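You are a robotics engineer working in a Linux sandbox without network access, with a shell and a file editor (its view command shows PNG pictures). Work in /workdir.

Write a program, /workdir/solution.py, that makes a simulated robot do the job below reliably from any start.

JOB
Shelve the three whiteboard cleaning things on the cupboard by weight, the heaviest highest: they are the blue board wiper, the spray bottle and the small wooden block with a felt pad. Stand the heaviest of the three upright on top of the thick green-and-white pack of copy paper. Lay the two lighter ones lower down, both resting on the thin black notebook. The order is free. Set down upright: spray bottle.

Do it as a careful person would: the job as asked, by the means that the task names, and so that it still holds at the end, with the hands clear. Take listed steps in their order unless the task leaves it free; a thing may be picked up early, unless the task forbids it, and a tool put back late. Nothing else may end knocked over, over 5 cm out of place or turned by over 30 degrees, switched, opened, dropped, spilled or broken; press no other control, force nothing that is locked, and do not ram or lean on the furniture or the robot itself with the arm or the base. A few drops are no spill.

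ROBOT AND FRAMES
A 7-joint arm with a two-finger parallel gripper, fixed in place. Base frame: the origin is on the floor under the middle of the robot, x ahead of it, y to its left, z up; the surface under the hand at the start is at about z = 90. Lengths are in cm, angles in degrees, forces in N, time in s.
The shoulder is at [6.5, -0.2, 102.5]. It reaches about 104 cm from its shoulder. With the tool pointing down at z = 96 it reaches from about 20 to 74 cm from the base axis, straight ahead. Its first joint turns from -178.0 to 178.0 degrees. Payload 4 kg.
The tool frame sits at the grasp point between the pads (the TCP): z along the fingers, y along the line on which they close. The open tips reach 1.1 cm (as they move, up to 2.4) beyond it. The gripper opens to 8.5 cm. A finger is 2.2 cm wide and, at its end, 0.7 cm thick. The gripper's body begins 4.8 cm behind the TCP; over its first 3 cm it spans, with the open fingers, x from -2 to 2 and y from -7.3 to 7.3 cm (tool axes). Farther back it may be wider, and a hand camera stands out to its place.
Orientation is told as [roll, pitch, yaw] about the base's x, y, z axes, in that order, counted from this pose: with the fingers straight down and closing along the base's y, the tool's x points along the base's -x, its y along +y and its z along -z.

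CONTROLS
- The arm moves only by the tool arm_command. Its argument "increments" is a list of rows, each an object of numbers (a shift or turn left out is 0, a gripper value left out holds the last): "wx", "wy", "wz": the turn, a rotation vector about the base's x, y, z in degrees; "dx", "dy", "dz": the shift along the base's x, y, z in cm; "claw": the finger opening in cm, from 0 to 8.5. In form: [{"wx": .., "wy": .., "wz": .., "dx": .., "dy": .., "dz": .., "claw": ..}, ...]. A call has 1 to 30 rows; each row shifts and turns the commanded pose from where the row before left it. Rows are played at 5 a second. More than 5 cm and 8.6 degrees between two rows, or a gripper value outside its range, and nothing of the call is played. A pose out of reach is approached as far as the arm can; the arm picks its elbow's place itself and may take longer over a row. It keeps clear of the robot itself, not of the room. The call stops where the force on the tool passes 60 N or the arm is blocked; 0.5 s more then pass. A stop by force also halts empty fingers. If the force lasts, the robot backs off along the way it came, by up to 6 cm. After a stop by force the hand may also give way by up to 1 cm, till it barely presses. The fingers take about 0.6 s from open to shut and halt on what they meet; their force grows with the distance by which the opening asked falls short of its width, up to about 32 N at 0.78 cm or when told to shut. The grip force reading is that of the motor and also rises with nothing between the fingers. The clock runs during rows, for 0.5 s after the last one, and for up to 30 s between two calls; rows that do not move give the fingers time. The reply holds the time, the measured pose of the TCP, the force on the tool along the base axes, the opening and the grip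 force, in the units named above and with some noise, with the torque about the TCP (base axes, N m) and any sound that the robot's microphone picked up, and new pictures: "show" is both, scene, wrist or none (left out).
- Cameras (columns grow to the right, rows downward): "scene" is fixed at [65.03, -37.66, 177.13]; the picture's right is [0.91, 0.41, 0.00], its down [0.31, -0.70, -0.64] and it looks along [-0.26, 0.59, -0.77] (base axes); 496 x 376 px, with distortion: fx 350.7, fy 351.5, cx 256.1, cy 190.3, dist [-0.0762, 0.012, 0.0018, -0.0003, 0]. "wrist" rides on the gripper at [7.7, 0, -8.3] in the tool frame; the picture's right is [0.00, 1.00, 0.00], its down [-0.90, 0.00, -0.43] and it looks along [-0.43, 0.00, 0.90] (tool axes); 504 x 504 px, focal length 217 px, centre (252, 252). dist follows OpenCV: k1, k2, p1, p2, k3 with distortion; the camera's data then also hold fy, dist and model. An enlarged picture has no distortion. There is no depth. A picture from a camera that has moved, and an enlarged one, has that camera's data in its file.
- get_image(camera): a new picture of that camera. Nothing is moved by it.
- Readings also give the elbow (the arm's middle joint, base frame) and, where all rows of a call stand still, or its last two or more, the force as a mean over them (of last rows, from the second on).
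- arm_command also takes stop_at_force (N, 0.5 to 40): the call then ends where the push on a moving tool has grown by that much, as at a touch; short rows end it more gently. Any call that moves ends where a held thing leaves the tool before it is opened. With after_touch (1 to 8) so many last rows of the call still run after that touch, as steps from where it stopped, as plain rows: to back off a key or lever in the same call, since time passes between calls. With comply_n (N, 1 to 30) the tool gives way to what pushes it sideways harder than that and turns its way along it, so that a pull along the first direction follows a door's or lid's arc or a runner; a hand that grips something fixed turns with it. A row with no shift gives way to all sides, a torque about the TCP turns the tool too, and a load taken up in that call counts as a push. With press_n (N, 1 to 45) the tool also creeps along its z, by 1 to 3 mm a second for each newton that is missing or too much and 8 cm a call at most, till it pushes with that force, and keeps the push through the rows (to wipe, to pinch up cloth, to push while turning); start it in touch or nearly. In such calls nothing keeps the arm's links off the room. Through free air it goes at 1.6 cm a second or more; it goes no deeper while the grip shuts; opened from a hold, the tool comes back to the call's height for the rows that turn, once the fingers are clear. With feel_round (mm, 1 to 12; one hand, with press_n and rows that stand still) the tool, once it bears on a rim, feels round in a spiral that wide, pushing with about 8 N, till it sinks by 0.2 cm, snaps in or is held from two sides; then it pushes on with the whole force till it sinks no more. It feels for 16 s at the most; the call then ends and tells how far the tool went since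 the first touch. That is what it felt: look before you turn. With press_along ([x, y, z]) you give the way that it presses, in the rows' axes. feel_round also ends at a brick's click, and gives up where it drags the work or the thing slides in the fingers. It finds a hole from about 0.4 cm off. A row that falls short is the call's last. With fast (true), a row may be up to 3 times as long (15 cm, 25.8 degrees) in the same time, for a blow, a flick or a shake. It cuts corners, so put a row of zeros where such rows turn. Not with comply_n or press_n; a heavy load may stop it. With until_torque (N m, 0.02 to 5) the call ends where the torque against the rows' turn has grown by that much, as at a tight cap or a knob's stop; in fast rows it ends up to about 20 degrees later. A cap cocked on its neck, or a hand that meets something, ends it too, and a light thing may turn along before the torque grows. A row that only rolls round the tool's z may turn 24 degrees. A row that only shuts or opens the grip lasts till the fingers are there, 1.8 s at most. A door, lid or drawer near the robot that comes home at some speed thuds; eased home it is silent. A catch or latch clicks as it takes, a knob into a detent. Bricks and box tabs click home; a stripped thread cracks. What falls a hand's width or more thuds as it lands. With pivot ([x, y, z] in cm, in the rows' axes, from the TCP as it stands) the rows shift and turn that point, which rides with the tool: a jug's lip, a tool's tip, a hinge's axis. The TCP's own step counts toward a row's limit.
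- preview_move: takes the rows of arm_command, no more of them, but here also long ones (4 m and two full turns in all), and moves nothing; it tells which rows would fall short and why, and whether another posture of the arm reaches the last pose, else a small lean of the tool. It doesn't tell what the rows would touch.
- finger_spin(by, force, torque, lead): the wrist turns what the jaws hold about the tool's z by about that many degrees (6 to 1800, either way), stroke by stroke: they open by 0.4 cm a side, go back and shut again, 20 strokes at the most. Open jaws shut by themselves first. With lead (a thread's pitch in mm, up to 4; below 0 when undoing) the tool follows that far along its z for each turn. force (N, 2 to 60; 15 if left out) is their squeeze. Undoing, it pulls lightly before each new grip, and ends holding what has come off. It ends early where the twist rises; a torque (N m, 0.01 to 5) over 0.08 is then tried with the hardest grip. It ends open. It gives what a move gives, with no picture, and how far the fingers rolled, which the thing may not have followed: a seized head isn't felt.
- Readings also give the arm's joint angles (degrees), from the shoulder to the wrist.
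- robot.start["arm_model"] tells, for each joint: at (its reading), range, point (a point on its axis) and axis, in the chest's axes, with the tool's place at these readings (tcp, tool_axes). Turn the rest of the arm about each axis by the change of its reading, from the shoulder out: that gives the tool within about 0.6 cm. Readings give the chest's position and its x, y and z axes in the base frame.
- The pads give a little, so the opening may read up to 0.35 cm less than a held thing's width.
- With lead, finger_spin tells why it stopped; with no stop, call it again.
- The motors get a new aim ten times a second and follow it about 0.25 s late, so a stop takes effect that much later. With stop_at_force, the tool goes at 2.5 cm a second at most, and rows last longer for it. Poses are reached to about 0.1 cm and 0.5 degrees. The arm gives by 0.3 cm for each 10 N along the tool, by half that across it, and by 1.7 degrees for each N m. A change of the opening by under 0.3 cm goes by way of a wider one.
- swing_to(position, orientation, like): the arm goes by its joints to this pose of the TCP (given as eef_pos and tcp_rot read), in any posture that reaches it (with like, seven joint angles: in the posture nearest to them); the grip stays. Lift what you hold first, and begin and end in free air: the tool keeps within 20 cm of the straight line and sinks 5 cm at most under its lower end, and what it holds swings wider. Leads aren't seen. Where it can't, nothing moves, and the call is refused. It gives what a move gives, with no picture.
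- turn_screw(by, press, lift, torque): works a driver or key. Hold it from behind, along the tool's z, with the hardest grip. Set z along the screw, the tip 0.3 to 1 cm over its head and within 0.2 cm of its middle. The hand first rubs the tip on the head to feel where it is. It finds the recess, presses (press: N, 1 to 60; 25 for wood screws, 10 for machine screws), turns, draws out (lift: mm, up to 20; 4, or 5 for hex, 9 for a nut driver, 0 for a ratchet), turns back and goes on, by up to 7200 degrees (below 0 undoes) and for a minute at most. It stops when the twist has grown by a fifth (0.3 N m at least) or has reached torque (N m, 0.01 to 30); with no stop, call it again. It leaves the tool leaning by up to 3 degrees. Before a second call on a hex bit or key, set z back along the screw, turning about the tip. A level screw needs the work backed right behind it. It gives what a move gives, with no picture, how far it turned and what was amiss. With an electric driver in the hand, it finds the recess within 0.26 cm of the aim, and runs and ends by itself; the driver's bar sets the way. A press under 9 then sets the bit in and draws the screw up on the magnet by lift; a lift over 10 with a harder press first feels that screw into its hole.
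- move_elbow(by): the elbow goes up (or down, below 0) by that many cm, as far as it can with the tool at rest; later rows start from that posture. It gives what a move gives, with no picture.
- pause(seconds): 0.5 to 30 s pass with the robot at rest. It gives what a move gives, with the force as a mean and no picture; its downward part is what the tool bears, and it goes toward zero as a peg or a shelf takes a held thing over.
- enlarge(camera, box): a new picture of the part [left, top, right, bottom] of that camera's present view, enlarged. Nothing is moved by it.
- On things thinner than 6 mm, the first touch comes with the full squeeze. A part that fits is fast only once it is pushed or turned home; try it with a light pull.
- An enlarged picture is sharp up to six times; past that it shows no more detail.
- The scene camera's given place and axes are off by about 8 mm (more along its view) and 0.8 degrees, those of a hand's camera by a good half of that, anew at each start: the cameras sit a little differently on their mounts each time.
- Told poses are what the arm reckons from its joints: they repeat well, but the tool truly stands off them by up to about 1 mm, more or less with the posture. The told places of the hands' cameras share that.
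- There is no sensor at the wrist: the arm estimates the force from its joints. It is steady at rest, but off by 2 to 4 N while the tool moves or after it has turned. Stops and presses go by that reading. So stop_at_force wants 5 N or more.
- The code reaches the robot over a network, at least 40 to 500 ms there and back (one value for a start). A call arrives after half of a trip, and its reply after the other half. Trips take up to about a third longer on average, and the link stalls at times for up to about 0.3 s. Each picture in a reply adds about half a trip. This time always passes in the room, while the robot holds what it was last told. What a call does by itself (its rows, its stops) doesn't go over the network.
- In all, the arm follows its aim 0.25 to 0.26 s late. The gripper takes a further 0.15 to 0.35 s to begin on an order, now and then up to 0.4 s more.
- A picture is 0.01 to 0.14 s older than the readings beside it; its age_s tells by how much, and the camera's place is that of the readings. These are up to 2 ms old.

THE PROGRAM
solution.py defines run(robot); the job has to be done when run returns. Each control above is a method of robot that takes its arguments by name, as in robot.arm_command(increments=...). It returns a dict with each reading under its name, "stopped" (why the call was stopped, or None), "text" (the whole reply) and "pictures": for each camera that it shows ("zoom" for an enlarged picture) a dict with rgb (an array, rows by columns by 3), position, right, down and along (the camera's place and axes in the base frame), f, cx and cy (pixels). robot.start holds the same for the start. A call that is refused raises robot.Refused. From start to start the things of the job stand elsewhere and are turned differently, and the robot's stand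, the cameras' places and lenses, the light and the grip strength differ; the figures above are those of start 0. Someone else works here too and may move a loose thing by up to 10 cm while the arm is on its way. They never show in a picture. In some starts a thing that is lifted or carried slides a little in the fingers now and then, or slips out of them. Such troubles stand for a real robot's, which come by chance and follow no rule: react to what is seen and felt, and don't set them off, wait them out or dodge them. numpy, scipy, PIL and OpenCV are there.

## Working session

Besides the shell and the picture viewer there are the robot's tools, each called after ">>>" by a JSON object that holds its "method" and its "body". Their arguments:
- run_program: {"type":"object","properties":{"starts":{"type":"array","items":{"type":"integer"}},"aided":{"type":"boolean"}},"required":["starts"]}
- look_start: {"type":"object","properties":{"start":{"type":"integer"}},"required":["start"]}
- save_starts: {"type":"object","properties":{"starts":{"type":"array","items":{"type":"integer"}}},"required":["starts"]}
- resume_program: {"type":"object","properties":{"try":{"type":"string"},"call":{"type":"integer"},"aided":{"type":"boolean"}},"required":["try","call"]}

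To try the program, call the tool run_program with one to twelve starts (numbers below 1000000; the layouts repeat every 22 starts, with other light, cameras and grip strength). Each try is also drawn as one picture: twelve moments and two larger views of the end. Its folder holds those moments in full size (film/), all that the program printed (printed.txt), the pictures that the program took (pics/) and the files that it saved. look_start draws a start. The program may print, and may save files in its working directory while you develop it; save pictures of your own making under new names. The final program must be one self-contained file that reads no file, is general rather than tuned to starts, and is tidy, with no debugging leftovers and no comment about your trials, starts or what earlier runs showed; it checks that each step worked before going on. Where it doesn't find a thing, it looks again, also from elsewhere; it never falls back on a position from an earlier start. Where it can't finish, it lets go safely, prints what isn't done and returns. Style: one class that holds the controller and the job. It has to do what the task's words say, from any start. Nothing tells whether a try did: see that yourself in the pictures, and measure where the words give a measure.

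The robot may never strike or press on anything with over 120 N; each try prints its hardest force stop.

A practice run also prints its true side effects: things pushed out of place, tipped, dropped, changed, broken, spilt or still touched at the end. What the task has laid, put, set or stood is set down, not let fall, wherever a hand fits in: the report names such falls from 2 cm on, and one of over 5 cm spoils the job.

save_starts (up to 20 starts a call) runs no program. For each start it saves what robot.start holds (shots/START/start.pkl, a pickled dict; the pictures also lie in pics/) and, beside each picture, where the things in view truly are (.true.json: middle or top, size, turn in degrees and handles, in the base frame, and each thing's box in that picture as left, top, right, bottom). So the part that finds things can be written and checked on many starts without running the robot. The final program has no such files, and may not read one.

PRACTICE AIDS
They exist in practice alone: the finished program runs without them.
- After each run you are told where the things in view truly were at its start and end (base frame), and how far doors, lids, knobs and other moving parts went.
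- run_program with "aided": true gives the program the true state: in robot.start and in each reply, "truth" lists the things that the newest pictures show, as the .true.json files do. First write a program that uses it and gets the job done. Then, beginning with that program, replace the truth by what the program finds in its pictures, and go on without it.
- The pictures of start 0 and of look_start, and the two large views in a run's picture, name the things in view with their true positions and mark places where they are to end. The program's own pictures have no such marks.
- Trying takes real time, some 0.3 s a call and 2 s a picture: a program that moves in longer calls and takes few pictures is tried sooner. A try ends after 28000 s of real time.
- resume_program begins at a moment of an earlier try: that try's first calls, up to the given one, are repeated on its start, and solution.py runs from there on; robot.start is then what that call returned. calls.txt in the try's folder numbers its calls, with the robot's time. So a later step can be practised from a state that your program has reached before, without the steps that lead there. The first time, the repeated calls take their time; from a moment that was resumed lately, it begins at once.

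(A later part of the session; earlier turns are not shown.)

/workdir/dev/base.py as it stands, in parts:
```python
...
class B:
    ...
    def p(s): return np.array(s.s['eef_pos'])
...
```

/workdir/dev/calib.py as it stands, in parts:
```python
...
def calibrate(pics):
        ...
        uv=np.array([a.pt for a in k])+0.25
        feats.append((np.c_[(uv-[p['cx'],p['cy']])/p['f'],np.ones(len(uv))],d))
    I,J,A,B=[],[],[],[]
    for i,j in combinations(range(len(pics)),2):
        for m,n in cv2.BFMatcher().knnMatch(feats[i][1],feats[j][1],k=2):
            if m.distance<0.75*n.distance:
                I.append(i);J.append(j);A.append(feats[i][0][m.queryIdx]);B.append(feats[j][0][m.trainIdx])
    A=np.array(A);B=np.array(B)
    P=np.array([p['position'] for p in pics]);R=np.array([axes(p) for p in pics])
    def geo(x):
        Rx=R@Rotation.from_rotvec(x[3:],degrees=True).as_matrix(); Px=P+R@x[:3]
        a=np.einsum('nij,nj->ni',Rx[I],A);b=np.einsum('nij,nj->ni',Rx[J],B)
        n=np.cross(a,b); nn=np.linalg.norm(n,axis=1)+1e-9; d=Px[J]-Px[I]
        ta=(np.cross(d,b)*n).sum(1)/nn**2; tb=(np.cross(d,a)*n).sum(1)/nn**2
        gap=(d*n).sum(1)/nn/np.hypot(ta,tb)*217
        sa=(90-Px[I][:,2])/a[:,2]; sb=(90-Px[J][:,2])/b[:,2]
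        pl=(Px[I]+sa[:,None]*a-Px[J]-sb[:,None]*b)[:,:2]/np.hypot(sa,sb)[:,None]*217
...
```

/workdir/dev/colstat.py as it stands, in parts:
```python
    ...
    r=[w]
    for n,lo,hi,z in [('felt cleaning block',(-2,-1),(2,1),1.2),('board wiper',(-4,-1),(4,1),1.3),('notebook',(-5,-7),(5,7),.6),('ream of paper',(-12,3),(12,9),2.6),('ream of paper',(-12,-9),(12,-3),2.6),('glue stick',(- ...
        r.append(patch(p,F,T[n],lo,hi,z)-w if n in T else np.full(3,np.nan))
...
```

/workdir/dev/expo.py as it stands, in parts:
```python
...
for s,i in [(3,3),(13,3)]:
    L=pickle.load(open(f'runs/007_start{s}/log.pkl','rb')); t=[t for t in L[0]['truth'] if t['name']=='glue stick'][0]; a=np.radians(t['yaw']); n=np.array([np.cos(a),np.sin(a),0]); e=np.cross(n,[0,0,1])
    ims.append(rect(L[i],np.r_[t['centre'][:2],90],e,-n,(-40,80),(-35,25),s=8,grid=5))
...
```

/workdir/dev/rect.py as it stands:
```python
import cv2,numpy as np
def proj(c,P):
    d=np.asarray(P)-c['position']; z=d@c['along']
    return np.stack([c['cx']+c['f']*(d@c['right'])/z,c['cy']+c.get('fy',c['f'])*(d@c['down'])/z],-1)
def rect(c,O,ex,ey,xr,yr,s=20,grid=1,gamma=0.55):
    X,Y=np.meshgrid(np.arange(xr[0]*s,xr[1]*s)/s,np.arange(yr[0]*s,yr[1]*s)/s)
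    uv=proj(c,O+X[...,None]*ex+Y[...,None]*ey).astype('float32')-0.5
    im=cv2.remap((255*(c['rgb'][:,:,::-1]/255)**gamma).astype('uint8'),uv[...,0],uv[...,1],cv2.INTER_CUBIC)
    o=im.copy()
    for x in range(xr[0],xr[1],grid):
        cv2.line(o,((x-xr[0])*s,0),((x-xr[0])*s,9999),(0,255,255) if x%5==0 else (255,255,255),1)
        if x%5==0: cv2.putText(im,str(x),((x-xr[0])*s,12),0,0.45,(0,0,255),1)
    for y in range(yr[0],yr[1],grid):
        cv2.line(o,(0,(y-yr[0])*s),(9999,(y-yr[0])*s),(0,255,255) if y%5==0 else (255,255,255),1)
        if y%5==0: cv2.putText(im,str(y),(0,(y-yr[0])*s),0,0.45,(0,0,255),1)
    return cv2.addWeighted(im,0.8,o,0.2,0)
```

View /workdir/my/a.png

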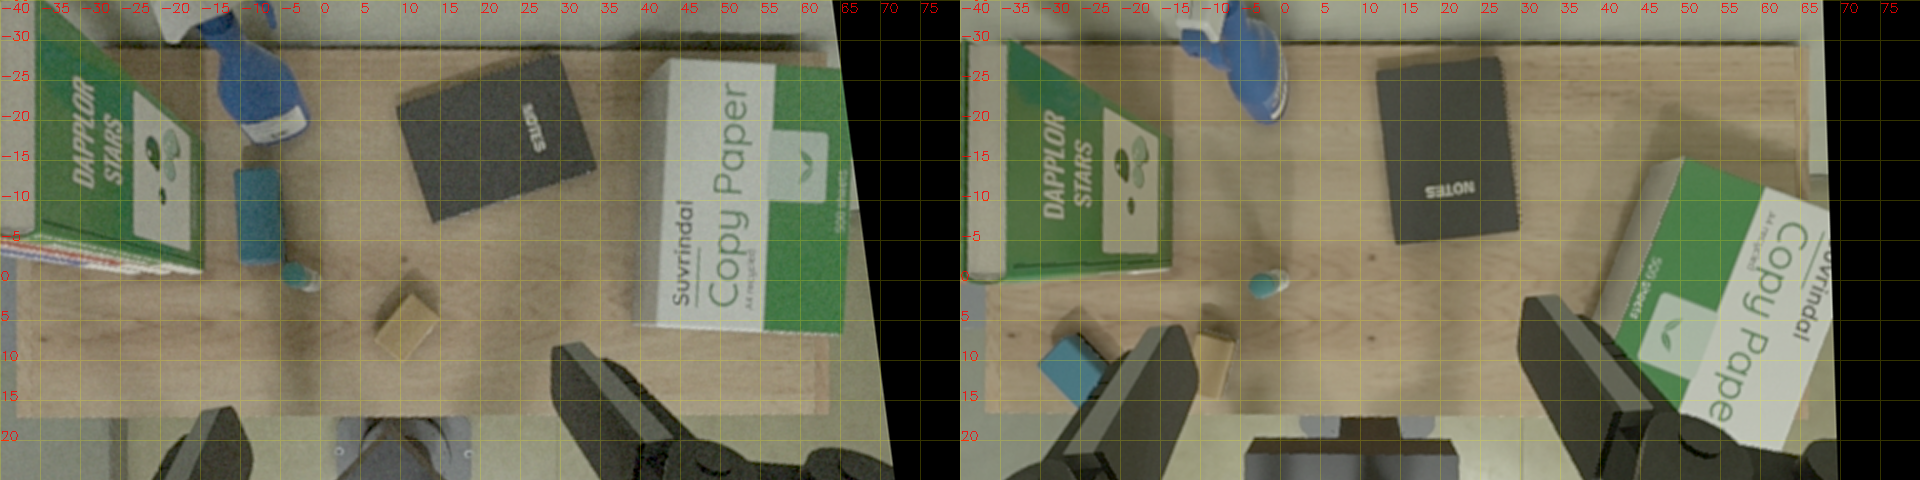

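```bash
cd /workdir; mkdir -p src; cat > src/p1_geometry.py <<'EOF'
"""Shelves the whiteboard cleaning things by weight.

The spray bottle is stood on the pack of copy paper; the board wiper and the felt block are laid
on the notebook. Things are found by fitting coloured shape models to pictures of the hand camera,
which is calibrated on the grain of the cupboard top. Grips and paths are checked against what was
found, and each step is verified before the next.

Lengths are in cm and angles in degrees. A "place" is a 4 x 4 rigid transform. A "pose" of the tool
is [x, y, z, yaw, roll, tilt]: the camera's side faces yaw, roll leans the tool sideways, and tilt
swings the fingers about their closing axis, from straight down toward the camera's side.
"""
from collections import namedtuple
from functools import lru_cache
from itertools import combinations, product

import cv2
import numpy as np
from scipy.optimize import least_squares
from scipy.spatial.transform import Rotation

TOP = 90.0
BOTTLE, WIPER, BLOCK = "spray bottle", "board wiper", "felt block"
PACK, NOTEBOOK = "pack of copy paper", "notebook"
CUPBOARD, BOOKS, GLUE = "cupboard top", "books", "glue stick"
WOOD, AMBER, TEAL, BLUE, GREEN, RED, PALE, BLACK = range(8)

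SHOULDER = np.array([6.0, 0.0, 102.5])
UPPER_ARM, FOREARM, WRIST_TO_TCP = 42.1, 31.4, 30.95
OPEN = 8.5

Box = namedtuple("Box", "place half rounding")
Skin = namedtuple("Skin", "points areas colours")
Model = namedtuple("Model", "skin sketch parts hull rests period")
View = namedtuple("View", "place focal centre evidence")


# ---------------------------------------------------------------------------------------- geometry

def euler(order, angles):
    """Rotation matrices for an array of Euler angles."""
    angles = np.asarray(angles, float)
    flat = Rotation.from_euler(order, angles.reshape(-1, 3), degrees=True).as_matrix()
    return flat.reshape(angles.shape[:-1] + (3, 3))


def make_place(at=(0, 0, 0), axes=np.eye(3)):
    at = np.asarray(at, float)
    place = np.zeros(np.broadcast_shapes(at.shape[:-1], axes.shape[:-2]) + (4, 4))
    place[..., :3, :3], place[..., :3, 3], place[..., 3, 3] = axes, at, 1
    return place


def level_place(at, yaw):
    return make_place(at, euler("xyz", np.multiply.outer(yaw, [0, 0, 1])))


def apply(place, points):
    """Points (n, 3) carried by one place or by an array of places."""
    return points @ np.swapaxes(place[..., :3, :3], -1, -2) + place[..., None, :3, 3]


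def wrap(angle):
    return (angle + 180) % 360 - 180


def heading(vector):
    return np.degrees(np.arctan2(vector[..., 1], vector[..., 0]))


def length(vector):
    return np.linalg.norm(vector, axis=-1)


def grid(*values):
    """All combinations of the values, one to a row."""
    return np.stack(np.meshgrid(*values, indexing="ij"), -1).reshape(-1, len(values)).astype(float)


def box(low, high, rounding=0.0):
    """A box between two corners; its upright edges may be rounded."""
    return Box(make_place(np.add(low, high) / 2), np.subtract(high, low) / 2, rounding)


def placed(place, boxes):
    return [part._replace(place=place @ part.place) for part in boxes]


def corners(part):
    return apply(part.place, grid([-1, 1], [-1, 1], [-1, 1]) * part.half)


def distance(points, part):
    """Signed distance of points from a box."""
    place = part.place.astype(np.float32)
    local = place[:3, :3].T @ (points.reshape(-1, 3).astype(np.float32) - place[:3, 3]).T
    x, y, z = np.abs(local) - (part.half - [part.rounding, part.rounding, 0]).astype(np.float32)[:, None]

    def join(a, b):
        return np.sqrt(np.maximum(a, 0) ** 2 + np.maximum(b, 0) ** 2) + np.minimum(np.maximum(a, b), 0)

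    return join(join(x, y) - part.rounding, z).reshape(points.shape[:-1])


def clearance(places, balls, boxes):
    """For each place, the least gap between its balls (x, y, z, radius) and the boxes."""
    centres = apply(places, balls[:, :3]).astype(np.float32)
    return (np.min([distance(centres, part) for part in boxes], axis=0) - balls[:, 3]).min(-1)


def fill_with_balls(boxes):
    balls = []
    for part in boxes:
        radius = min(part.half.min(), 1.3)
        spans = [np.linspace(radius - h, h - radius, int(np.ceil(h / radius - 0.2))) for h in part.half]
        balls += [np.append(centre, radius) for centre in apply(part.place, grid(*spans))]
    return np.array(balls)


def hidden(eye, points, boxes, margin=0.0):
    """Which points lie behind one of the boxes, as seen from the eye."""
    behind = np.zeros(len(points), bool)
    for part in boxes:
        start = (eye - part.place[:3, 3]) @ part.place[:3, :3]
        rays = (points - eye) @ part.place[:3, :3] + 1e-9
        a, b = (-part.half - margin - start) / rays, (part.half + margin - start) / rays
        enter, leave = np.minimum(a, b).max(1), np.maximum(a, b).min(1)
        behind |= (enter < leave) & (enter > 0) & (leave < 1)
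    return behind


# --------------------------------------------------------------------------------------- the robot

def tool_place(poses):
    poses = np.asarray(poses, float)
    return make_place(poses[..., :3], euler("ZXY", poses[..., 3:] * [1, 1, -1]) * [1, -1, -1])


def tool_pose(places):
    """Poses of tool places, with the yaw taken within half a turn of the arm's own heading."""
    axes = (places[..., :3, :3] * [1, -1, -1]).reshape(-1, 3, 3)
    angles = Rotation.from_matrix(axes).as_euler("ZXY", degrees=True) * [1, 1, -1]
    poses = np.concatenate([places[..., :3, 3], angles.reshape(places.shape[:-2] + (3,))], -1)
    outward = heading(poses[..., :3] - SHOULDER)
    poses[..., 3] = outward + wrap(poses[..., 3] - outward)
    return poses


def posture(places):
    """Joint angles and elbow of the arm at tool places, with the elbow straight up."""
    def angle(cosine):
        return np.degrees(np.arccos(np.clip(cosine, -1, 1)))

    def turn(a, b, axis):
        return np.degrees(np.arctan2((np.cross(a, b) * axis).sum(-1), (a * b).sum(-1)))

    fingers = places[..., :3, 2]
    wrist = places[..., :3, 3] - WRIST_TO_TCP * fingers - SHOULDER
    span = length(wrist)
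    bend = 180 - angle((UPPER_ARM ** 2 + FOREARM ** 2 - span ** 2) / (2 * UPPER_ARM * FOREARM))
    bend = bend - 5 * np.maximum(span - UPPER_ARM - FOREARM, 0)
    lean = angle(wrist[..., 2] / span) - angle((UPPER_ARM ** 2 + span ** 2 - FOREARM ** 2) / (2 * UPPER_ARM * span))
    upper = euler("ZYX", np.stack([heading(wrist), lean, 0 * lean], -1))
    elbow = UPPER_ARM * upper[..., 2]
    forearm = (wrist - elbow) / length(wrist - elbow)[..., None]
    hinge = np.cross(forearm, fingers)
    joints = [heading(wrist), lean, 0 * lean, bend, turn(hinge, upper[..., 1], forearm),
              angle((forearm * fingers).sum(-1)), turn(-places[..., :3, 1], hinge, fingers)]
    return np.stack(joints, -1), SHOULDER + elbow


EASY_JOINTS = np.array([[-120, -20, -90, 20, -150, 15, -160], [120, 110, 90, 140, 150, 113, 160]])
ROBOT_BODY = [box((0, -6, 60), (12, 6, 110), 6), box((-8, 13, 60), (-2, 19, 152), 3),
              box((-7, 10, 150), (2, 28, 160))]


def joint_room(joints):
    """Degrees left before some joint leaves the range in which the arm follows well."""
    return np.minimum(joints - EASY_JOINTS[0], EASY_JOINTS[1] - joints).min(-1)


def forearm_clearance(places, elbows, boxes):
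    wrists = places[..., :3, 3] - WRIST_TO_TCP * places[..., :3, 2]
    points = np.linspace(elbows, wrists, 5)
    return np.min([distance(points, part) for part in boxes], axis=(0, 1)) - 5


def tip_reach(opening):
    """How far the fingertips stand beyond the TCP."""
    return np.interp(opening, [0, 2, 4.5, 6.5, OPEN], [2.4, 2.4, 2.15, 1.75, 1.1])


def knuckles(opening):
    """(y, z) of the lower and the upper outer joint of a finger."""
    table = [[3.5, 4.7, 5.7, 6.7], [-2.5, -2.7, -3.1, -3.8], [5.8, 6.0, 6.1, 6.1], [-7.0, -7.5, -8.1, -8.8]]
    return np.array([np.interp(opening, [2, 4.5, 6.5, OPEN], row) for row in table]).reshape(2, 2)


@lru_cache
def hand_balls(opening):
    """Fingers, gripper body, cameras and wrist as balls in the tool frame."""
    pad, tip = opening / 2, tip_reach(opening)
    lower, upper = knuckles(opening)
    side = [(x, pad + 0.37, tip - 0.37, 0.37) for x in (-0.73, 0.73)]
    side += [(x, pad + 0.65, tip - back, 0.65) for x in (-0.47, 0.47) for back in (1.2, 2.2, 3.2)]
    side += [(x, *(lower + share * (upper - lower)), 0.8) for x in (-0.7, 0.7) for share in (0, 0.33, 0.67, 1)]
    side += [(x, pad + 0.9, tip - 4.6, 0.7) for x in (-1.25, 1.25)]
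    side += [(0, 1.2, -6.8, 2.0), (0, 2.5, -9, 2.0), (8.1, 0.8, -9.9, 1.8), (2.4, 1.6, -11.2, 1.1),
             (-2.4, 1.6, -11.2, 1.1), (6.3, 1.2, -15.3, 1.4), (6.3, 3.4, -15.3, 1.4), (4.5, 3.4, -15.3, 1.4)]
    middle = [(0, 0, z, 3.9) for z in (-12.5, -15, -17.5, -20, -23)]
    middle += [(0, 0, -27, 4.8), (0, 0, -31, 5.5), (-4.1, 0, -9.4, 1.8), (-4.1, 0, -11.2, 1.8)]
    return np.vstack([side, np.array(side) * [1, -1, 1, 1], middle])


def hand_outlines(opening):
    """Corner points of the convex pieces of the hand that its camera sees."""
    pad, tip = opening / 2, tip_reach(opening)
    lower, upper = knuckles(opening)
    finger = grid([-1.1, 1.1], [pad, pad + 1.3], [tip - 4, tip])
    joints = [(pad, tip - 4), lower + [0.8, 0.8], upper + [0.8, 1], (0.6, -7.5)]
    links = np.array([(x, *joint) for x in (-2, 2) for joint in joints])
    return [finger, finger * [1, -1, 1], links, links * [1, -1, 1], grid([-2, 2], [-3, 3], [-7.5, -4.8])]


# -------------------------------------------------------------------------------------- the things

def sheet(mesh, colour):
    """Cell centres, outward area vectors and colours of a mesh of points."""
    a, b, c, d = mesh[:-1, :-1], mesh[1:, :-1], mesh[1:, 1:], mesh[:-1, 1:]
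    points = ((a + b + c + d) / 4).reshape(-1, 3)
    return Skin(points, np.cross(c - a, d - b).reshape(-1, 3) / 2, np.full(len(points), colour))


def box_sheets(part, colour, faces="+x -x +y -y +z -z"):
    """Faces of a box, sampled most finely along their edges."""
    marks = [-h * np.cos(np.linspace(0, np.pi, int(3 + 6 * np.sqrt(h)))) for h in part.half]
    sheets = []
    for sign, name in faces.split():
        axis, way = "xyz".index(name), int(sign + "1")
        u, v = np.meshgrid(marks[(axis + 1) % 3][::way], marks[(axis + 2) % 3], indexing="ij")
        mesh = np.roll(np.dstack([np.full_like(u, way * part.half[axis]), u, v]), axis, axis=2)
        sheets.append(sheet(apply(part.place, mesh), colour))
    return sheets


def turned_sheets(profile, colour):
    """The side of an upright body with elliptic sections, given as rows of (z, x radius, y radius)."""
    profile = np.array(profile, float)
    rows = [np.linspace(a, b, int(length(b - a) / 0.8) + 1, endpoint=False) for a, b in zip(profile, profile[1:])]
    z, rx, ry = np.vstack(rows + [profile[-1]]).T
    around = np.linspace(0, 2 * np.pi, 33)[:, None]
    return [sheet(np.dstack([rx * np.cos(around), ry * np.sin(around), z + 0 * around]), colour)]


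def make_model(sheets, parts, rests=(), period=360, rounding=0.0):
    """Rests are the ways a thing can lie on a level surface, besides standing on its foot."""
    skin = Skin(*map(np.concatenate, zip(*sheets)))
    sizes = length(skin.areas)
    picks = np.random.default_rng(0).choice(len(sizes), 160, p=sizes / sizes.sum())
    sketch = Skin(skin.points[picks], skin.areas[picks] / sizes[picks, None], skin.colours[picks])
    points = np.vstack([corners(part) for part in parts])
    return Model(skin, sketch, parts, box(points.min(0), points.max(0), rounding), [np.eye(4), *rests], period)


def slab(size, low=0.0):
    return box((-size[0] / 2, -size[1] / 2, low), (size[0] / 2, size[1] / 2, size[2]))


def padded_model(size, colour, felt):
    """A coloured block on a dark felt pad."""
    sheets = box_sheets(slab(size, felt), colour, "+x -x +y -y +z") + box_sheets(slab(size), BLACK, "-z")
    on_side = make_place((0, size[2] / 2, size[1] / 2), euler("xyz", (90, 0, 0)))
    on_back = make_place((0, 0, size[2]), euler("xyz", (180, 0, 0)))
    return make_model(sheets, [slab(size)], [on_side, level_place((0, 0, 0), 180) @ on_side, on_back], 180)


def bottle_model():
    """The origin is the middle of the foot, and the nozzle points along x."""
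    body = [(0, 3.7, 2.2), (0.6, 4.1, 2.6), (7.5, 4.1, 2.6), (9, 3.75, 2.45), (11, 2.8, 1.85), (13, 1.85, 1.6),
            (14.2, 1.35, 1.35), (16.5, 1.35, 1.35), (16.5, 1.65, 1.65), (18.35, 1.65, 1.65)]
    head, tail = box((-3.1, -1.22, 19.6), (4.55, 1.22, 22.5)), box((-3.9, -1.22, 18.2), (-1.9, 1.22, 21))
    nozzle, trigger = box((4.55, -0.8, 20.7), (5.85, 0.8, 22.3)), box((3.7, -0.7, 15.6), (4.7, 0.7, 20.2))
    sheets = turned_sheets(body, BLUE) + box_sheets(head, PALE, "-x +y -y +z")
    sheets += box_sheets(nozzle, BLUE, "+x +y -y +z") + box_sheets(trigger, BLUE, "+x -x +y -y")
    parts = [head, tail, nozzle, trigger, box((-1.65, -1.65, 16.5), (1.65, 1.65, 19.6), 1.65),
             box((-1.35, -1.35, 13.4), (1.35, 1.35, 16.5), 1.35), box((-2.2, -1.7, 11), (2.2, 1.7, 13.2), 1.7),
             box((-3.4, -2.3, 9), (3.4, 2.3, 11), 2.3), box((-4.1, -2.6, 0), (4.1, 2.6, 9), 2.6)]
    lying = [make_place((0, 11 * side, 2.95), euler("xyz", (94 * side, 0, 0))) for side in (1, -1)]
    return make_model(sheets, parts, lying, rounding=2.0)


def pack_model():
    whole, band = slab((30, 21.2, 5.2)), box((-15, -10.6, 0), (15, -1.2, 5.2))
    sheets = box_sheets(whole, PALE, "+x -x +y -y") + box_sheets(band, GREEN, "+z")
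    return make_model(sheets + box_sheets(box((-15, -1.2, 0), (15, 10.6, 5.2)), PALE, "+z"), [whole])


def books_model():
    """Three books side by side, with their spines toward -y."""
    sheets = []
    for x, colour, cover in ((-3.7, BLUE, "-x"), (0, RED, ""), (3.7, GREEN, "+x")):
        sheets += box_sheets(box((x - 1.6, -8, 0), (x + 1.6, 8, 23.5)), colour, cover)
        sheets += box_sheets(box((x - 1.6, -8, 9), (x + 1.6, 8, 23.5)), colour, "-y")
        sheets += box_sheets(box((x - 1.6, -8, 0), (x + 1.6, 8, 9)), PALE, "-y")
        sheets += box_sheets(box((x - 1.3, -7.6, 0), (x + 1.3, 7.6, 23.2)), PALE, "+z +y")
    return make_model(sheets, [slab((10.6, 16, 23.5))])


def glue_model():
    sheets = turned_sheets([(0, 1.2, 1.2), (6.5, 1.2, 1.2)], PALE)
    sheets += turned_sheets([(6.5, 1.25, 1.25), (9.7, 1.25, 1.25), (9.7, 0.9, 0.9), (9.7, 0, 0)], TEAL)
    return make_model(sheets, [slab((2.5, 2.5, 9.7))._replace(rounding=1.25)], period=1, rounding=1.25)


def plain_model(part, colour):
    return make_model(box_sheets(part, colour, "+z"), [part], period=180)


MODELS = {CUPBOARD: plain_model(slab((101, 45.5, 0), -TOP), WOOD), BOOKS: books_model(), PACK: pack_model(),
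          NOTEBOOK: plain_model(slab((21, 15.2, 1.3)), BLACK), BOTTLE: bottle_model(),
          WIPER: padded_model((11.2, 5.2, 2.7), TEAL, 0.7), GLUE: glue_model(),
          BLOCK: padded_model((7.2, 4.7, 2.5), AMBER, 0.5)}


EOF
cat > src/p2_vision.py <<'EOF'
# ------------------------------------------------------------------------------------------ vision

def log_colours(rgb):
    """Per pixel: log(red / green), log(blue / green) and log(brightness)."""
    logs = np.log(cv2.GaussianBlur(rgb.astype(np.float32), (0, 0), 0.9) + 4)
    return np.dstack([logs[..., 0] - logs[..., 1], logs[..., 2] - logs[..., 1], logs.max(2)])


def wood_colour(pictures):
    """The log colour of the cupboard, the reddest large surface in view; other colours are told from it."""
    pixels = np.vstack([log_colours(picture["rgb"])[::3, ::3].reshape(-1, 3) for picture in pictures])
    pixels = pixels[(pixels[:, 2] > np.percentile(pixels[:, 2], 40)) & (np.abs(pixels[:, 0]) < 0.55)]
    wood = np.percentile(pixels, 93, axis=0)
    for _ in range(3):
        wood = np.median(pixels[np.abs(pixels[:, 0] - wood[0]) < 0.07], axis=0)
    return wood


def colour_evidence(rgb, wood):
    """For each colour a map, +1 where a pixel has that colour and -1 where it has not."""
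    def above(value, softness):
        return np.clip(value / softness, -1, 1)

    def every(*tests):
        return np.min(tests, axis=0)

    red, blue, light = np.moveaxis(log_colours(rgb) - wood.astype(np.float32), 2, 0)
    bare = (np.abs(red) < 0.06) & (np.abs(blue) < 0.06) & (light > -0.7)
    if bare.mean() > 0.03:
        light = light - np.median(light[bare])
    yellow = cv2.GaussianBlur(0.2 * light - blue, (0, 0), 1.0)
    cool, bluish = -0.2 - red, blue - 0.22
    strength, hue = np.hypot(cool, bluish), np.degrees(np.arctan2(bluish, cool))
    woody = every(above(red + 0.09, 0.04), above(0.3 - red, 0.1), above(light + 1.0, 0.2))
    grey = every(above(0.22 - strength, 0.08), -woody)

    def vivid(low, high):
        off_hue = np.abs(wrap(hue - (low + high) / 2))
        return every(above(strength - 0.27, 0.12), above((high - low) / 2 - off_hue, 6), -woody)

    return np.array([woody, every(woody, above(yellow - 0.1, 0.06)), vivid(-17, 35), vivid(35, 90), vivid(-75, -17),
                     vivid(150, 215), every(grey, above(light + 0.65, 0.2)), every(grey, above(-0.5 - light, 0.2))])


def camera_place(picture):
    return make_place(picture["position"], np.column_stack([picture["right"], picture["down"], picture["along"]]))


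def project(view, points):
    """Pixel coordinates of points; what is not ahead of the camera lands far outside the picture."""
    local = (points - view.place[:3, 3]) @ view.place[:3, :3]
    return view.centre + view.focal * local[..., :2] / np.maximum(local[..., 2:], 0.05)


def on_top(view, pixels):
    """Where the rays through pixels meet the cupboard top."""
    rays = np.column_stack([(pixels - view.centre) / view.focal, np.ones(len(pixels))]) @ view.place[:3, :3].T
    return view.place[:3, 3] + rays * (TOP - view.place[2, 3]) / rays[:, 2:]


def make_view(picture, tool, opening, wood, mount=np.eye(4)):
    """A picture's camera and colour evidence, which is zero on the hand and on the picture's rim."""
    evidence = np.array([cv2.GaussianBlur(layer, (0, 0), 1.2) for layer in colour_evidence(picture["rgb"], wood)])
    view = View(camera_place(picture) @ mount, picture["f"], np.array([picture["cx"], picture["cy"]]) - 0.5, evidence)
    blind = np.ones(evidence.shape[1:], np.uint8)
    blind[1:-1, 1:-1] = 0
    for points in hand_outlines(opening):
        outline = cv2.convexHull(project(view, apply(tool, points)).astype(np.int32))
        cv2.fillConvexPoly(blind, outline, 1)
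        cv2.polylines(blind, [outline], True, 1, 12)
    evidence[:, blind > 0] = 0
    return view


def look_up(view, points, colours):
    """The evidence for the colours at points (m, n, 3)."""
    _, height, width = view.evidence.shape
    pixels = np.clip(project(view, points), 0, [width - 1, height - 1]).astype(np.float32)
    rows = pixels[..., 1] + np.float32(height) * np.float32(colours)
    return cv2.remap(view.evidence.reshape(-1, width), pixels[..., 0], rows, cv2.INTER_LINEAR)


def grain_matches(pictures, views, cupboard):
    """Pixels that show the same spot of the wood's grain: (view, pixels, other view, its pixels)."""
    cell, patch, reach = 0.2, 15, 14
    half = MODELS[CUPBOARD].hull.half
    xs, ys = np.arange(-half[0] - 2, half[0] + 2, cell), np.arange(-half[1] - 2, half[1] + 2, cell)
    plane = apply(cupboard, grid(xs, ys, [0])).reshape(len(xs), len(ys), 3)
    grains, usable = [], []
    for picture, view in zip(pictures, views):
        light = np.log(picture["rgb"].mean(2, dtype=np.float32) + 4)
        flat = cv2.remap(light, project(view, plane).astype(np.float32), None, cv2.INTER_LINEAR)
        grains.append(cv2.GaussianBlur(flat, (0, 0), 1.2) - cv2.GaussianBlur(flat, (0, 0), 3))
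        bare = (look_up(view, plane, WOOD) > 0.05).astype(np.uint8)
        usable.append(cv2.erode(bare, np.ones((2 * patch + 9, 2 * patch + 9), np.uint8)) > 0)
    wide, matches = patch + reach, []
    for i, j in combinations(range(len(views)), 2):
        spots = []
        for r, c in product(range(wide, len(xs) - wide, 12), range(wide, len(ys) - wide, 12)):
            if not (usable[i][r, c] and usable[j][r, c]):
                continue
            likeness = cv2.matchTemplate(grains[j][r - wide:r + wide + 1, c - wide:c + wide + 1],
                                         grains[i][r - patch:r + patch + 1, c - patch:c + patch + 1],
                                         cv2.TM_CCOEFF_NORMED)
            a, b = np.unravel_index(likeness.argmax(), likeness.shape)
            if likeness[a, b] > 0.6 and min(a, b) > 0 and max(a, b) < 2 * reach:
                before, peak, after = np.array([likeness[a - 1:a + 2, b], likeness[a, b - 1:b + 2]]).T
                shift = np.array([a, b]) - reach + (after - before) / (4 * peak - 2 * before - 2 * after + 1e-9)
                spots.append((plane[r, c], plane[r, c] + cupboard[:3, :2] @ shift * cell))
        if spots:
            here, there = np.swapaxes(spots, 0, 1)
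            matches.append((views[i], project(views[i], here), views[j], project(views[j], there)))
    return matches


def fit_mount(matches):
    """How the camera sits on its mount: the correction under which the matches agree best."""
    def mount(values):
        return make_place(values[:3], euler("xyz", values[3:]))

    def misfits(values):
        def spots(view, pixels):
            return on_top(view._replace(place=view.place @ mount(values)), pixels)[:, :2]

        return np.concatenate([(spots(a, p) - spots(b, q)).ravel() for a, p, b, q in matches] + [0.1 * values])

    rough = least_squares(misfits, np.zeros(6), loss="soft_l1", f_scale=0.1).x
    return mount(least_squares(misfits, rough, loss="cauchy", f_scale=0.1).x)


def facing(view, places, skin):
    """A skin's points at each of the places, and the solid angle under which the camera sees each."""
    eyes = np.einsum("mi,mij->mj", view.place[:3, 3] - places[:, :3, 3], places[:, :3, :3])
    square = (eyes ** 2).sum(1)[:, None] - 2 * eyes @ skin.points.T + (skin.points ** 2).sum(1)
    toward = eyes @ skin.areas.T - (skin.points * skin.areas).sum(1)
    return apply(places, skin.points), np.maximum(toward, 0) / (square * np.sqrt(square))


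def likeliest(model, places, views, count):
    """The few distinct places, out of many, at which the model's sketch suits the views best."""
    scores = np.zeros(len(places))
    for view, first in product(views, range(0, len(places), 2000)):
        points, weights = facing(view, places[first:first + 2000], model.sketch)
        score = (look_up(view, points, model.sketch.colours) * weights).sum(1) / (weights.sum(1) + 1e-12)
        scores[first:first + 2000] += np.maximum(score, -0.3)
    best = []
    for _ in range(count):
        best.append(places[scores.argmax()])
        near = length(places[:, :3, 3] - best[-1][:3, 3]) < 3.5
        scores[near & (np.abs(places[:, :3, :3] - best[-1][:3, :3]).max((1, 2)) < 0.6)] = -np.inf
    return best


def exposed(model, place, view, others):
    """The model's skin without the points that its first part or other things hide from the view."""
    points, eye = apply(place, model.skin.points), view.place[:3, 3]
    covered = hidden(eye, points, others, 0.4) | hidden(eye, points, placed(place, model.parts[:1]), -0.05)
    return Skin(*(values[~covered] for values in model.skin))


def agreement(model, place, views, others):
    """The mean evidence (-1 to 1) for a thing at a place, and how many full views of it that rests on."""
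    evidence = seen = 0.0
    for view in views:
        skin = exposed(model, place, view, others)
        if len(skin.points):
            points, weights = facing(view, place[None], skin)
            weights /= facing(view, place[None], model.skin)[1].sum() + 1e-12
            values = look_up(view, points, skin.colours)
            evidence += (values * weights).sum()
            seen += weights[values != 0].sum()
    return evidence / max(seen, 1e-6), seen


SLIDING = np.array([1, 1, 0, 0, 0, 1])


def refine(model, place, views, others, freedom=SLIDING, axes=np.eye(3)):
    """The best place near the given one; freedom marks the shifts along and turns about axes that are free."""
    rng = np.random.default_rng(0)
    scale = freedom * np.repeat([1, 70 / length(model.hull.half[:2])], 3)
    for steps in ((1.2, 1.0, 0.7, 0.5, 0.4), (0.4, 0.3, 0.2, 0.12, 0.07, 0.04)):
        skins = [(view, exposed(model, place, view, others)) for view in views]
        for step in steps:
            moves = np.vstack([np.zeros(6), rng.uniform(-step, step, (10 * freedom.sum(), 6))]) * scale
            pivot = make_place((place @ model.hull.place)[:3, 3], axes)
            places = pivot @ make_place(moves[:, :3], euler("xyz", moves[:, 3:])) @ np.linalg.inv(pivot) @ place
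            scores = np.zeros(len(places))
            for view, skin in skins:
                if len(skin.points):
                    points, weights = facing(view, places, skin)
                    scores += (look_up(view, points, skin.colours) * weights).sum(1)
            place = places[scores.argmax()]
    return place


EOF
cat > dev/tv.py <<'EOF'
import pickle,sys,time
exec(open('/workdir/src/p1_geometry.py').read()+open('/workdir/src/p2_vision.py').read())
np.set_printoptions(precision=2,suppress=True,linewidth=220)
def truth_places(things):
    out={}
    for t in things:
        n=t['name']; 
        if 'yaw' not in t: continue
        at=np.r_[t['centre'][:2],t['foot_top_z'][0]]
        if n=='alcohol spray bottle': out[BOTTLE]=level_place(at,t['yaw']+180)@make_place((-0.85,0,0))
        if n=='ream of paper': out[PACK]=level_place(at,t['yaw'])
        if n=='notebook': out[NOTEBOOK]=level_place(at,t['yaw']+90)
        if n=='board wiper': out[WIPER]=level_place(at,t['yaw'])
        if n=='felt cleaning block': out[BLOCK]=level_place(at,t['yaw'])
        if n=='glue stick':
            out[GLUE]=g=level_place(at,t['yaw']); out[BOOKS]=g@level_place((9.0,18.3,0),-90); out[CUPBOARD]=g@level_place((6,-13,0),-90)
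    return out
def err(n,p,t):
    d=(p-t)[:3,3]; per=MODELS[n].period; a=(heading(p[:3,0])-heading(t[:3,0])+per/2)%per-per/2
    return np.r_[d[:2],a]
if __name__=='__main__':
  for s in [0,1,2,3,5,6,8,10,12,13,18]:
    L=pickle.load(open(f'runs/007_start{s}/log.pkl','rb')); T=truth_places(L[0]['truth']); t0=time.time()
    wood=wood_colour(L); mk=lambda m:[make_view(p,make_place(p['tcp'],p['R']),8.5,wood,m) for p in L]
    V=mk(np.eye(4))
    g=grid(np.arange(0,80,4),np.arange(-60,70,4),[TOP],np.arange(0,180,10)); M=MODELS[CUPBOARD]
    cup=likeliest(M,level_place(g[:,:3],g[:,3]),V[1:],1)[0]
    for _ in range(2): cup=refine(M,cup,V[1:],[])
    m=grain_matches(L,V,cup); mount=fit_mount(m); V=mk(mount)[1:]
    print(s,wood,sum(len(x[1]) for x in m),sum(len(x[1]) for x in m[:4]),mount[:3,3],Rotation.from_matrix(mount[:3,:3]).as_rotvec(degrees=True),round(time.time()-t0,1))
    W={}
    for n,M in MODELS.items():
        if n==CUPBOARD: continue
        st=float(np.clip(M.hull.half[:2].min()*0.7,1,3))
        g=grid(np.arange(-50,50,st),np.arange(-22,22,st),[0],np.arange(0,M.period,20))
        oth=[b for k in W for b in placed(W[k],MODELS[k].parts)]
        c=[refine(M,p,V,oth) for p in likeliest(M,cup@level_place(g[:,:3],g[:,3]),V,4)]
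        W[n]=max(c,key=lambda p:np.prod(agreement(M,p,V,oth)))
    W[CUPBOARD]=cup; o=''
    for n in W:
        oth=[b for k in W if k not in(n,CUPBOARD) for b in placed(W[k],MODELS[k].parts)]
        W[n]=refine(MODELS[n],W[n],V,oth); e=err(n,W[n],T[n]); a=agreement(MODELS[n],W[n],V,oth); o+=' %s %.1f %.1f %.0f (%.2f)'%(n[:4],*e,a[0])
    print('   ',o,round(time.time()-t0,1))
EOF
python3 dev/tv.py
```

```text
0 [ 0.12 -0.27  4.55] 223 81 [-0.11 -0.04  1.48] [-0.06  0.14  0.15] 2.8
     book -30.4 5.1 -92 (0.94) pack 0.3 -0.3 -1 (0.75) note -0.3 0.0 -1 (0.83) spra -0.2 -0.2 1 (0.65) boar 0.1 0.1 -0 (0.65) glue -0.1 -0.0 -0 (0.41) felt 0.2 0.1 1 (0.55) cupb 0.5 -0.6 0 (0.36) 10.5
1 [ 0.17 -0.21  4.52] 334 115 [ 0.16 -0.14  0.21] [ 0.01 -0.37 -0.58] 1.7
     book 0.0 0.3 2 (0.27) pack -93.9 37.9 -93 (0.87) note 0.2 -0.3 -0 (0.81) spra 0.0 -0.3 -1 (0.60) boar 0.0 -0.0 0 (0.71) glue -0.1 -0.1 -0 (0.48) felt 0.1 0.2 4 (0.44) cupb -23.0 17.8 2 (0.48) 8.6
2 [ 0.18 -0.3   4.58] 457 210 [-0.24  0.47 -0.24] [ 0.19 -0.12 -0.28] 1.7
     book -29.8 6.4 89 (0.92) pack -75.7 56.1 -168 (0.92) note -0.0 -0.1 -1 (0.77) spra -0.1 0.1 2 (0.46) boar 0.2 -0.2 1 (0.70) glue -0.1 -0.2 0 (0.46) felt 0.2 -0.0 -3 (0.32) cupb -24.0 14.8 -2 (0.40) 12.7
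3 [ 0.15 -0.33  4.58] 497 248 [ 0.38 -0.09  0.79] [-0.05  0.44  0.15] 2.4
     book -36.1 -9.5 -73 (0.77) pack 0.1 0.1 0 (0.78) note -0.2 -0.3 -0 (0.83) spra 0.1 0.4 -1 (0.58) boar -0.2 -0.0 1 (0.68) glue -0.1 0.2 0 (0.40) felt -0.0 0.2 2 (0.72) cupb -0.4 -1.4 3 (0.30) 10.6
5 [ 0.14 -0.35  4.46] 421 115 [-0.04  0.25  0.07] [-0.32  0.84  0.26] 1.8
     book -27.9 7.4 -91 (0.94) pack -55.4 88.6 -30 (0.63) note -0.0 0.4 -1 (0.82) spra -0.2 -0.1 -0 (0.58) boar -0.0 -0.1 0 (0.70) glue -0.2 0.1 0 (0.35) felt 0.1 0.5 0 (0.49) cupb -13.7 14.0 -1 (0.42) 9.8
6 [ 0.16 -0.3   4.6 ] 577 79 [-0.39 -0.31  1.54] [-0.56  0.81 -0.18] 2.1
     book 27.9 -22.8 173 (0.74) pack 43.3 27.7 100 (0.60) note 0.2 0.3 -1 (0.79) spra 0.0 -0.1 -2 (0.58) boar 64.2 -99.8 82 (0.00) glue 48.0 -59.1 0 (0.98) felt 61.3 -87.0 75 (0.00) cupb 9.6 -21.4 16 (0.32) 12.4
8 [ 0.15 -0.3   4.67] 192 95 [-0.27  0.24 -0.45] [ 0.1  -0.6   0.21] 1.9
     book -34.9 0.4 -83 (0.95) pack 0.3 -0.4 -0 (0.75) note 0.3 -0.2 -1 (0.86) spra -0.1 -0.2 1 (0.60) boar 0.1 0.0 -0 (0.67) glue -0.0 -0.1 0 (0.46) felt 0.2 0.0 -1 (0.66) cupb 0.8 -1.2 -0 (0.24) 8.6
10 [ 0.12 -0.29  4.62] 455 234 [0.29 0.13 0.65] [-0.26  0.3   0.  ] 1.6
     book 50.0 -60.0 119 (0.82) pack 0.2 0.1 -0 (0.69) note -0.3 0.1 -0 (0.80) spra 0.2 0.2 3 (0.57) boar 0.0 -0.1 -1 (0.60) glue -0.1 -0.1 -0 (0.56) felt 0.3 0.1 -1 (0.55) cupb -1.5 -5.3 10 (0.42) 8.4
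12 [ 0.13 -0.31  4.53] 569 223 [ 0.21 -0.09  0.08] [0.33 0.19 0.52] 1.7
     book 53.0 -14.2 167 (0.52) pack 32.3 35.6 24 (0.74) note 0.1 -0.3 0 (0.82) spra -0.0 -0.3 -2 (0.60) boar 0.0 -0.1 -0 (0.66) glue -0.0 -0.0 0 (0.47) felt 0.1 0.3 2 (0.65) cupb 10.6 1.5 26 (0.23) 9.9
13 [ 0.15 -0.37  4.61] 263 94 [0.26 0.23 1.42] [ 0.12 -0.37 -0.19] 1.6
     book 0.4 -0.0 -0 (0.39) pack 0.5 -0.2 -0 (0.70) note 0.1 0.3 -1 (0.82) spra 0.1 -0.2 -2 (0.64) boar -0.0 -0.1 -2 (0.66) glue -13.7 19.6 -0 (0.53) felt 0.5 0.0 0 (0.65) cupb -0.0 -1.2 0 (0.43) 10.3
18 [ 0.24 -0.38  4.71] 595 184 [0.09 0.15 0.35] [-0.05 -0.34 -0.15] 2.0
     book 52.2 -54.0 112 (0.77) pack 0.2 -0.3 0 (0.79) note 0.1 -0.1 -0 (0.78) spra -0.3 -0.1 -1 (0.63) boar -0.1 -0.0 -1 (0.60) glue -8.1 2.1 -0 (0.42) felt -0.0 0.2 0 (0.61) cupb 0.8 -1.3 -1 (0.29) 9.1
```

```bash
cd /workdir; cat > dev/faces.py <<'EOF'
import sys; sys.path.insert(0,'dev')
from rect import *
from tv import *
import json
def st(s):
    d=pickle.load(open(f'shots/{s}/start.pkl','rb')); p=d['pictures']['wrist']; return p,truth_places(json.load(open(f'shots/{s}/pics/000_wrist.true.json'))['things']+json.load(open(f'shots/{s}/pics/000_scene.true.json'))['things'])
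L=pickle.load(open('runs/007_start18/log.pkl','rb')); T=truth_places(L[0]['truth']); B=T[BOOKS]
ims=[rect(L[3],apply(B,np.array([[5.3,0,0]]))[0],B[:3,1],-B[:3,2],(-10,10),(-25,2),s=18)]
p,T=st(4); B=T[BOOKS]; ims.append(rect(p,apply(B,np.array([[0,-8,0]]))[0],B[:3,0],-B[:3,2],(-8,8),(-25,2),s=18))
L=pickle.load(open('runs/007_start0/log.pkl','rb')); T=truth_places(L[0]['truth']); B=T[BOOKS]
ims.append(rect(L[2],apply(B,np.array([[0,0,23.5]]))[0],B[:3,0],-B[:3,1],(-8,8),(-13,14),s=18))
B=T[PACK]; ims.append(rect(L[4],apply(B,np.array([[0,0,5.2]]))[0],B[:3,0],-B[:3,1],(-17,17),(-13,14),s=18))
L=pickle.load(open('runs/003_start18/log.pkl','rb')); im=L[3]['rgb'][240:340,120:260,::-1]
ims.append(cv2.resize((255*(im/255)**.55).astype('uint8'),None,fx=4.86,fy=4.86,interpolation=cv2.INTER_CUBIC)[:,150:])
cv2.imwrite('my/a.png',np.hstack(ims))
EOF
python3 dev/faces.py
```

```text
(no output)
```

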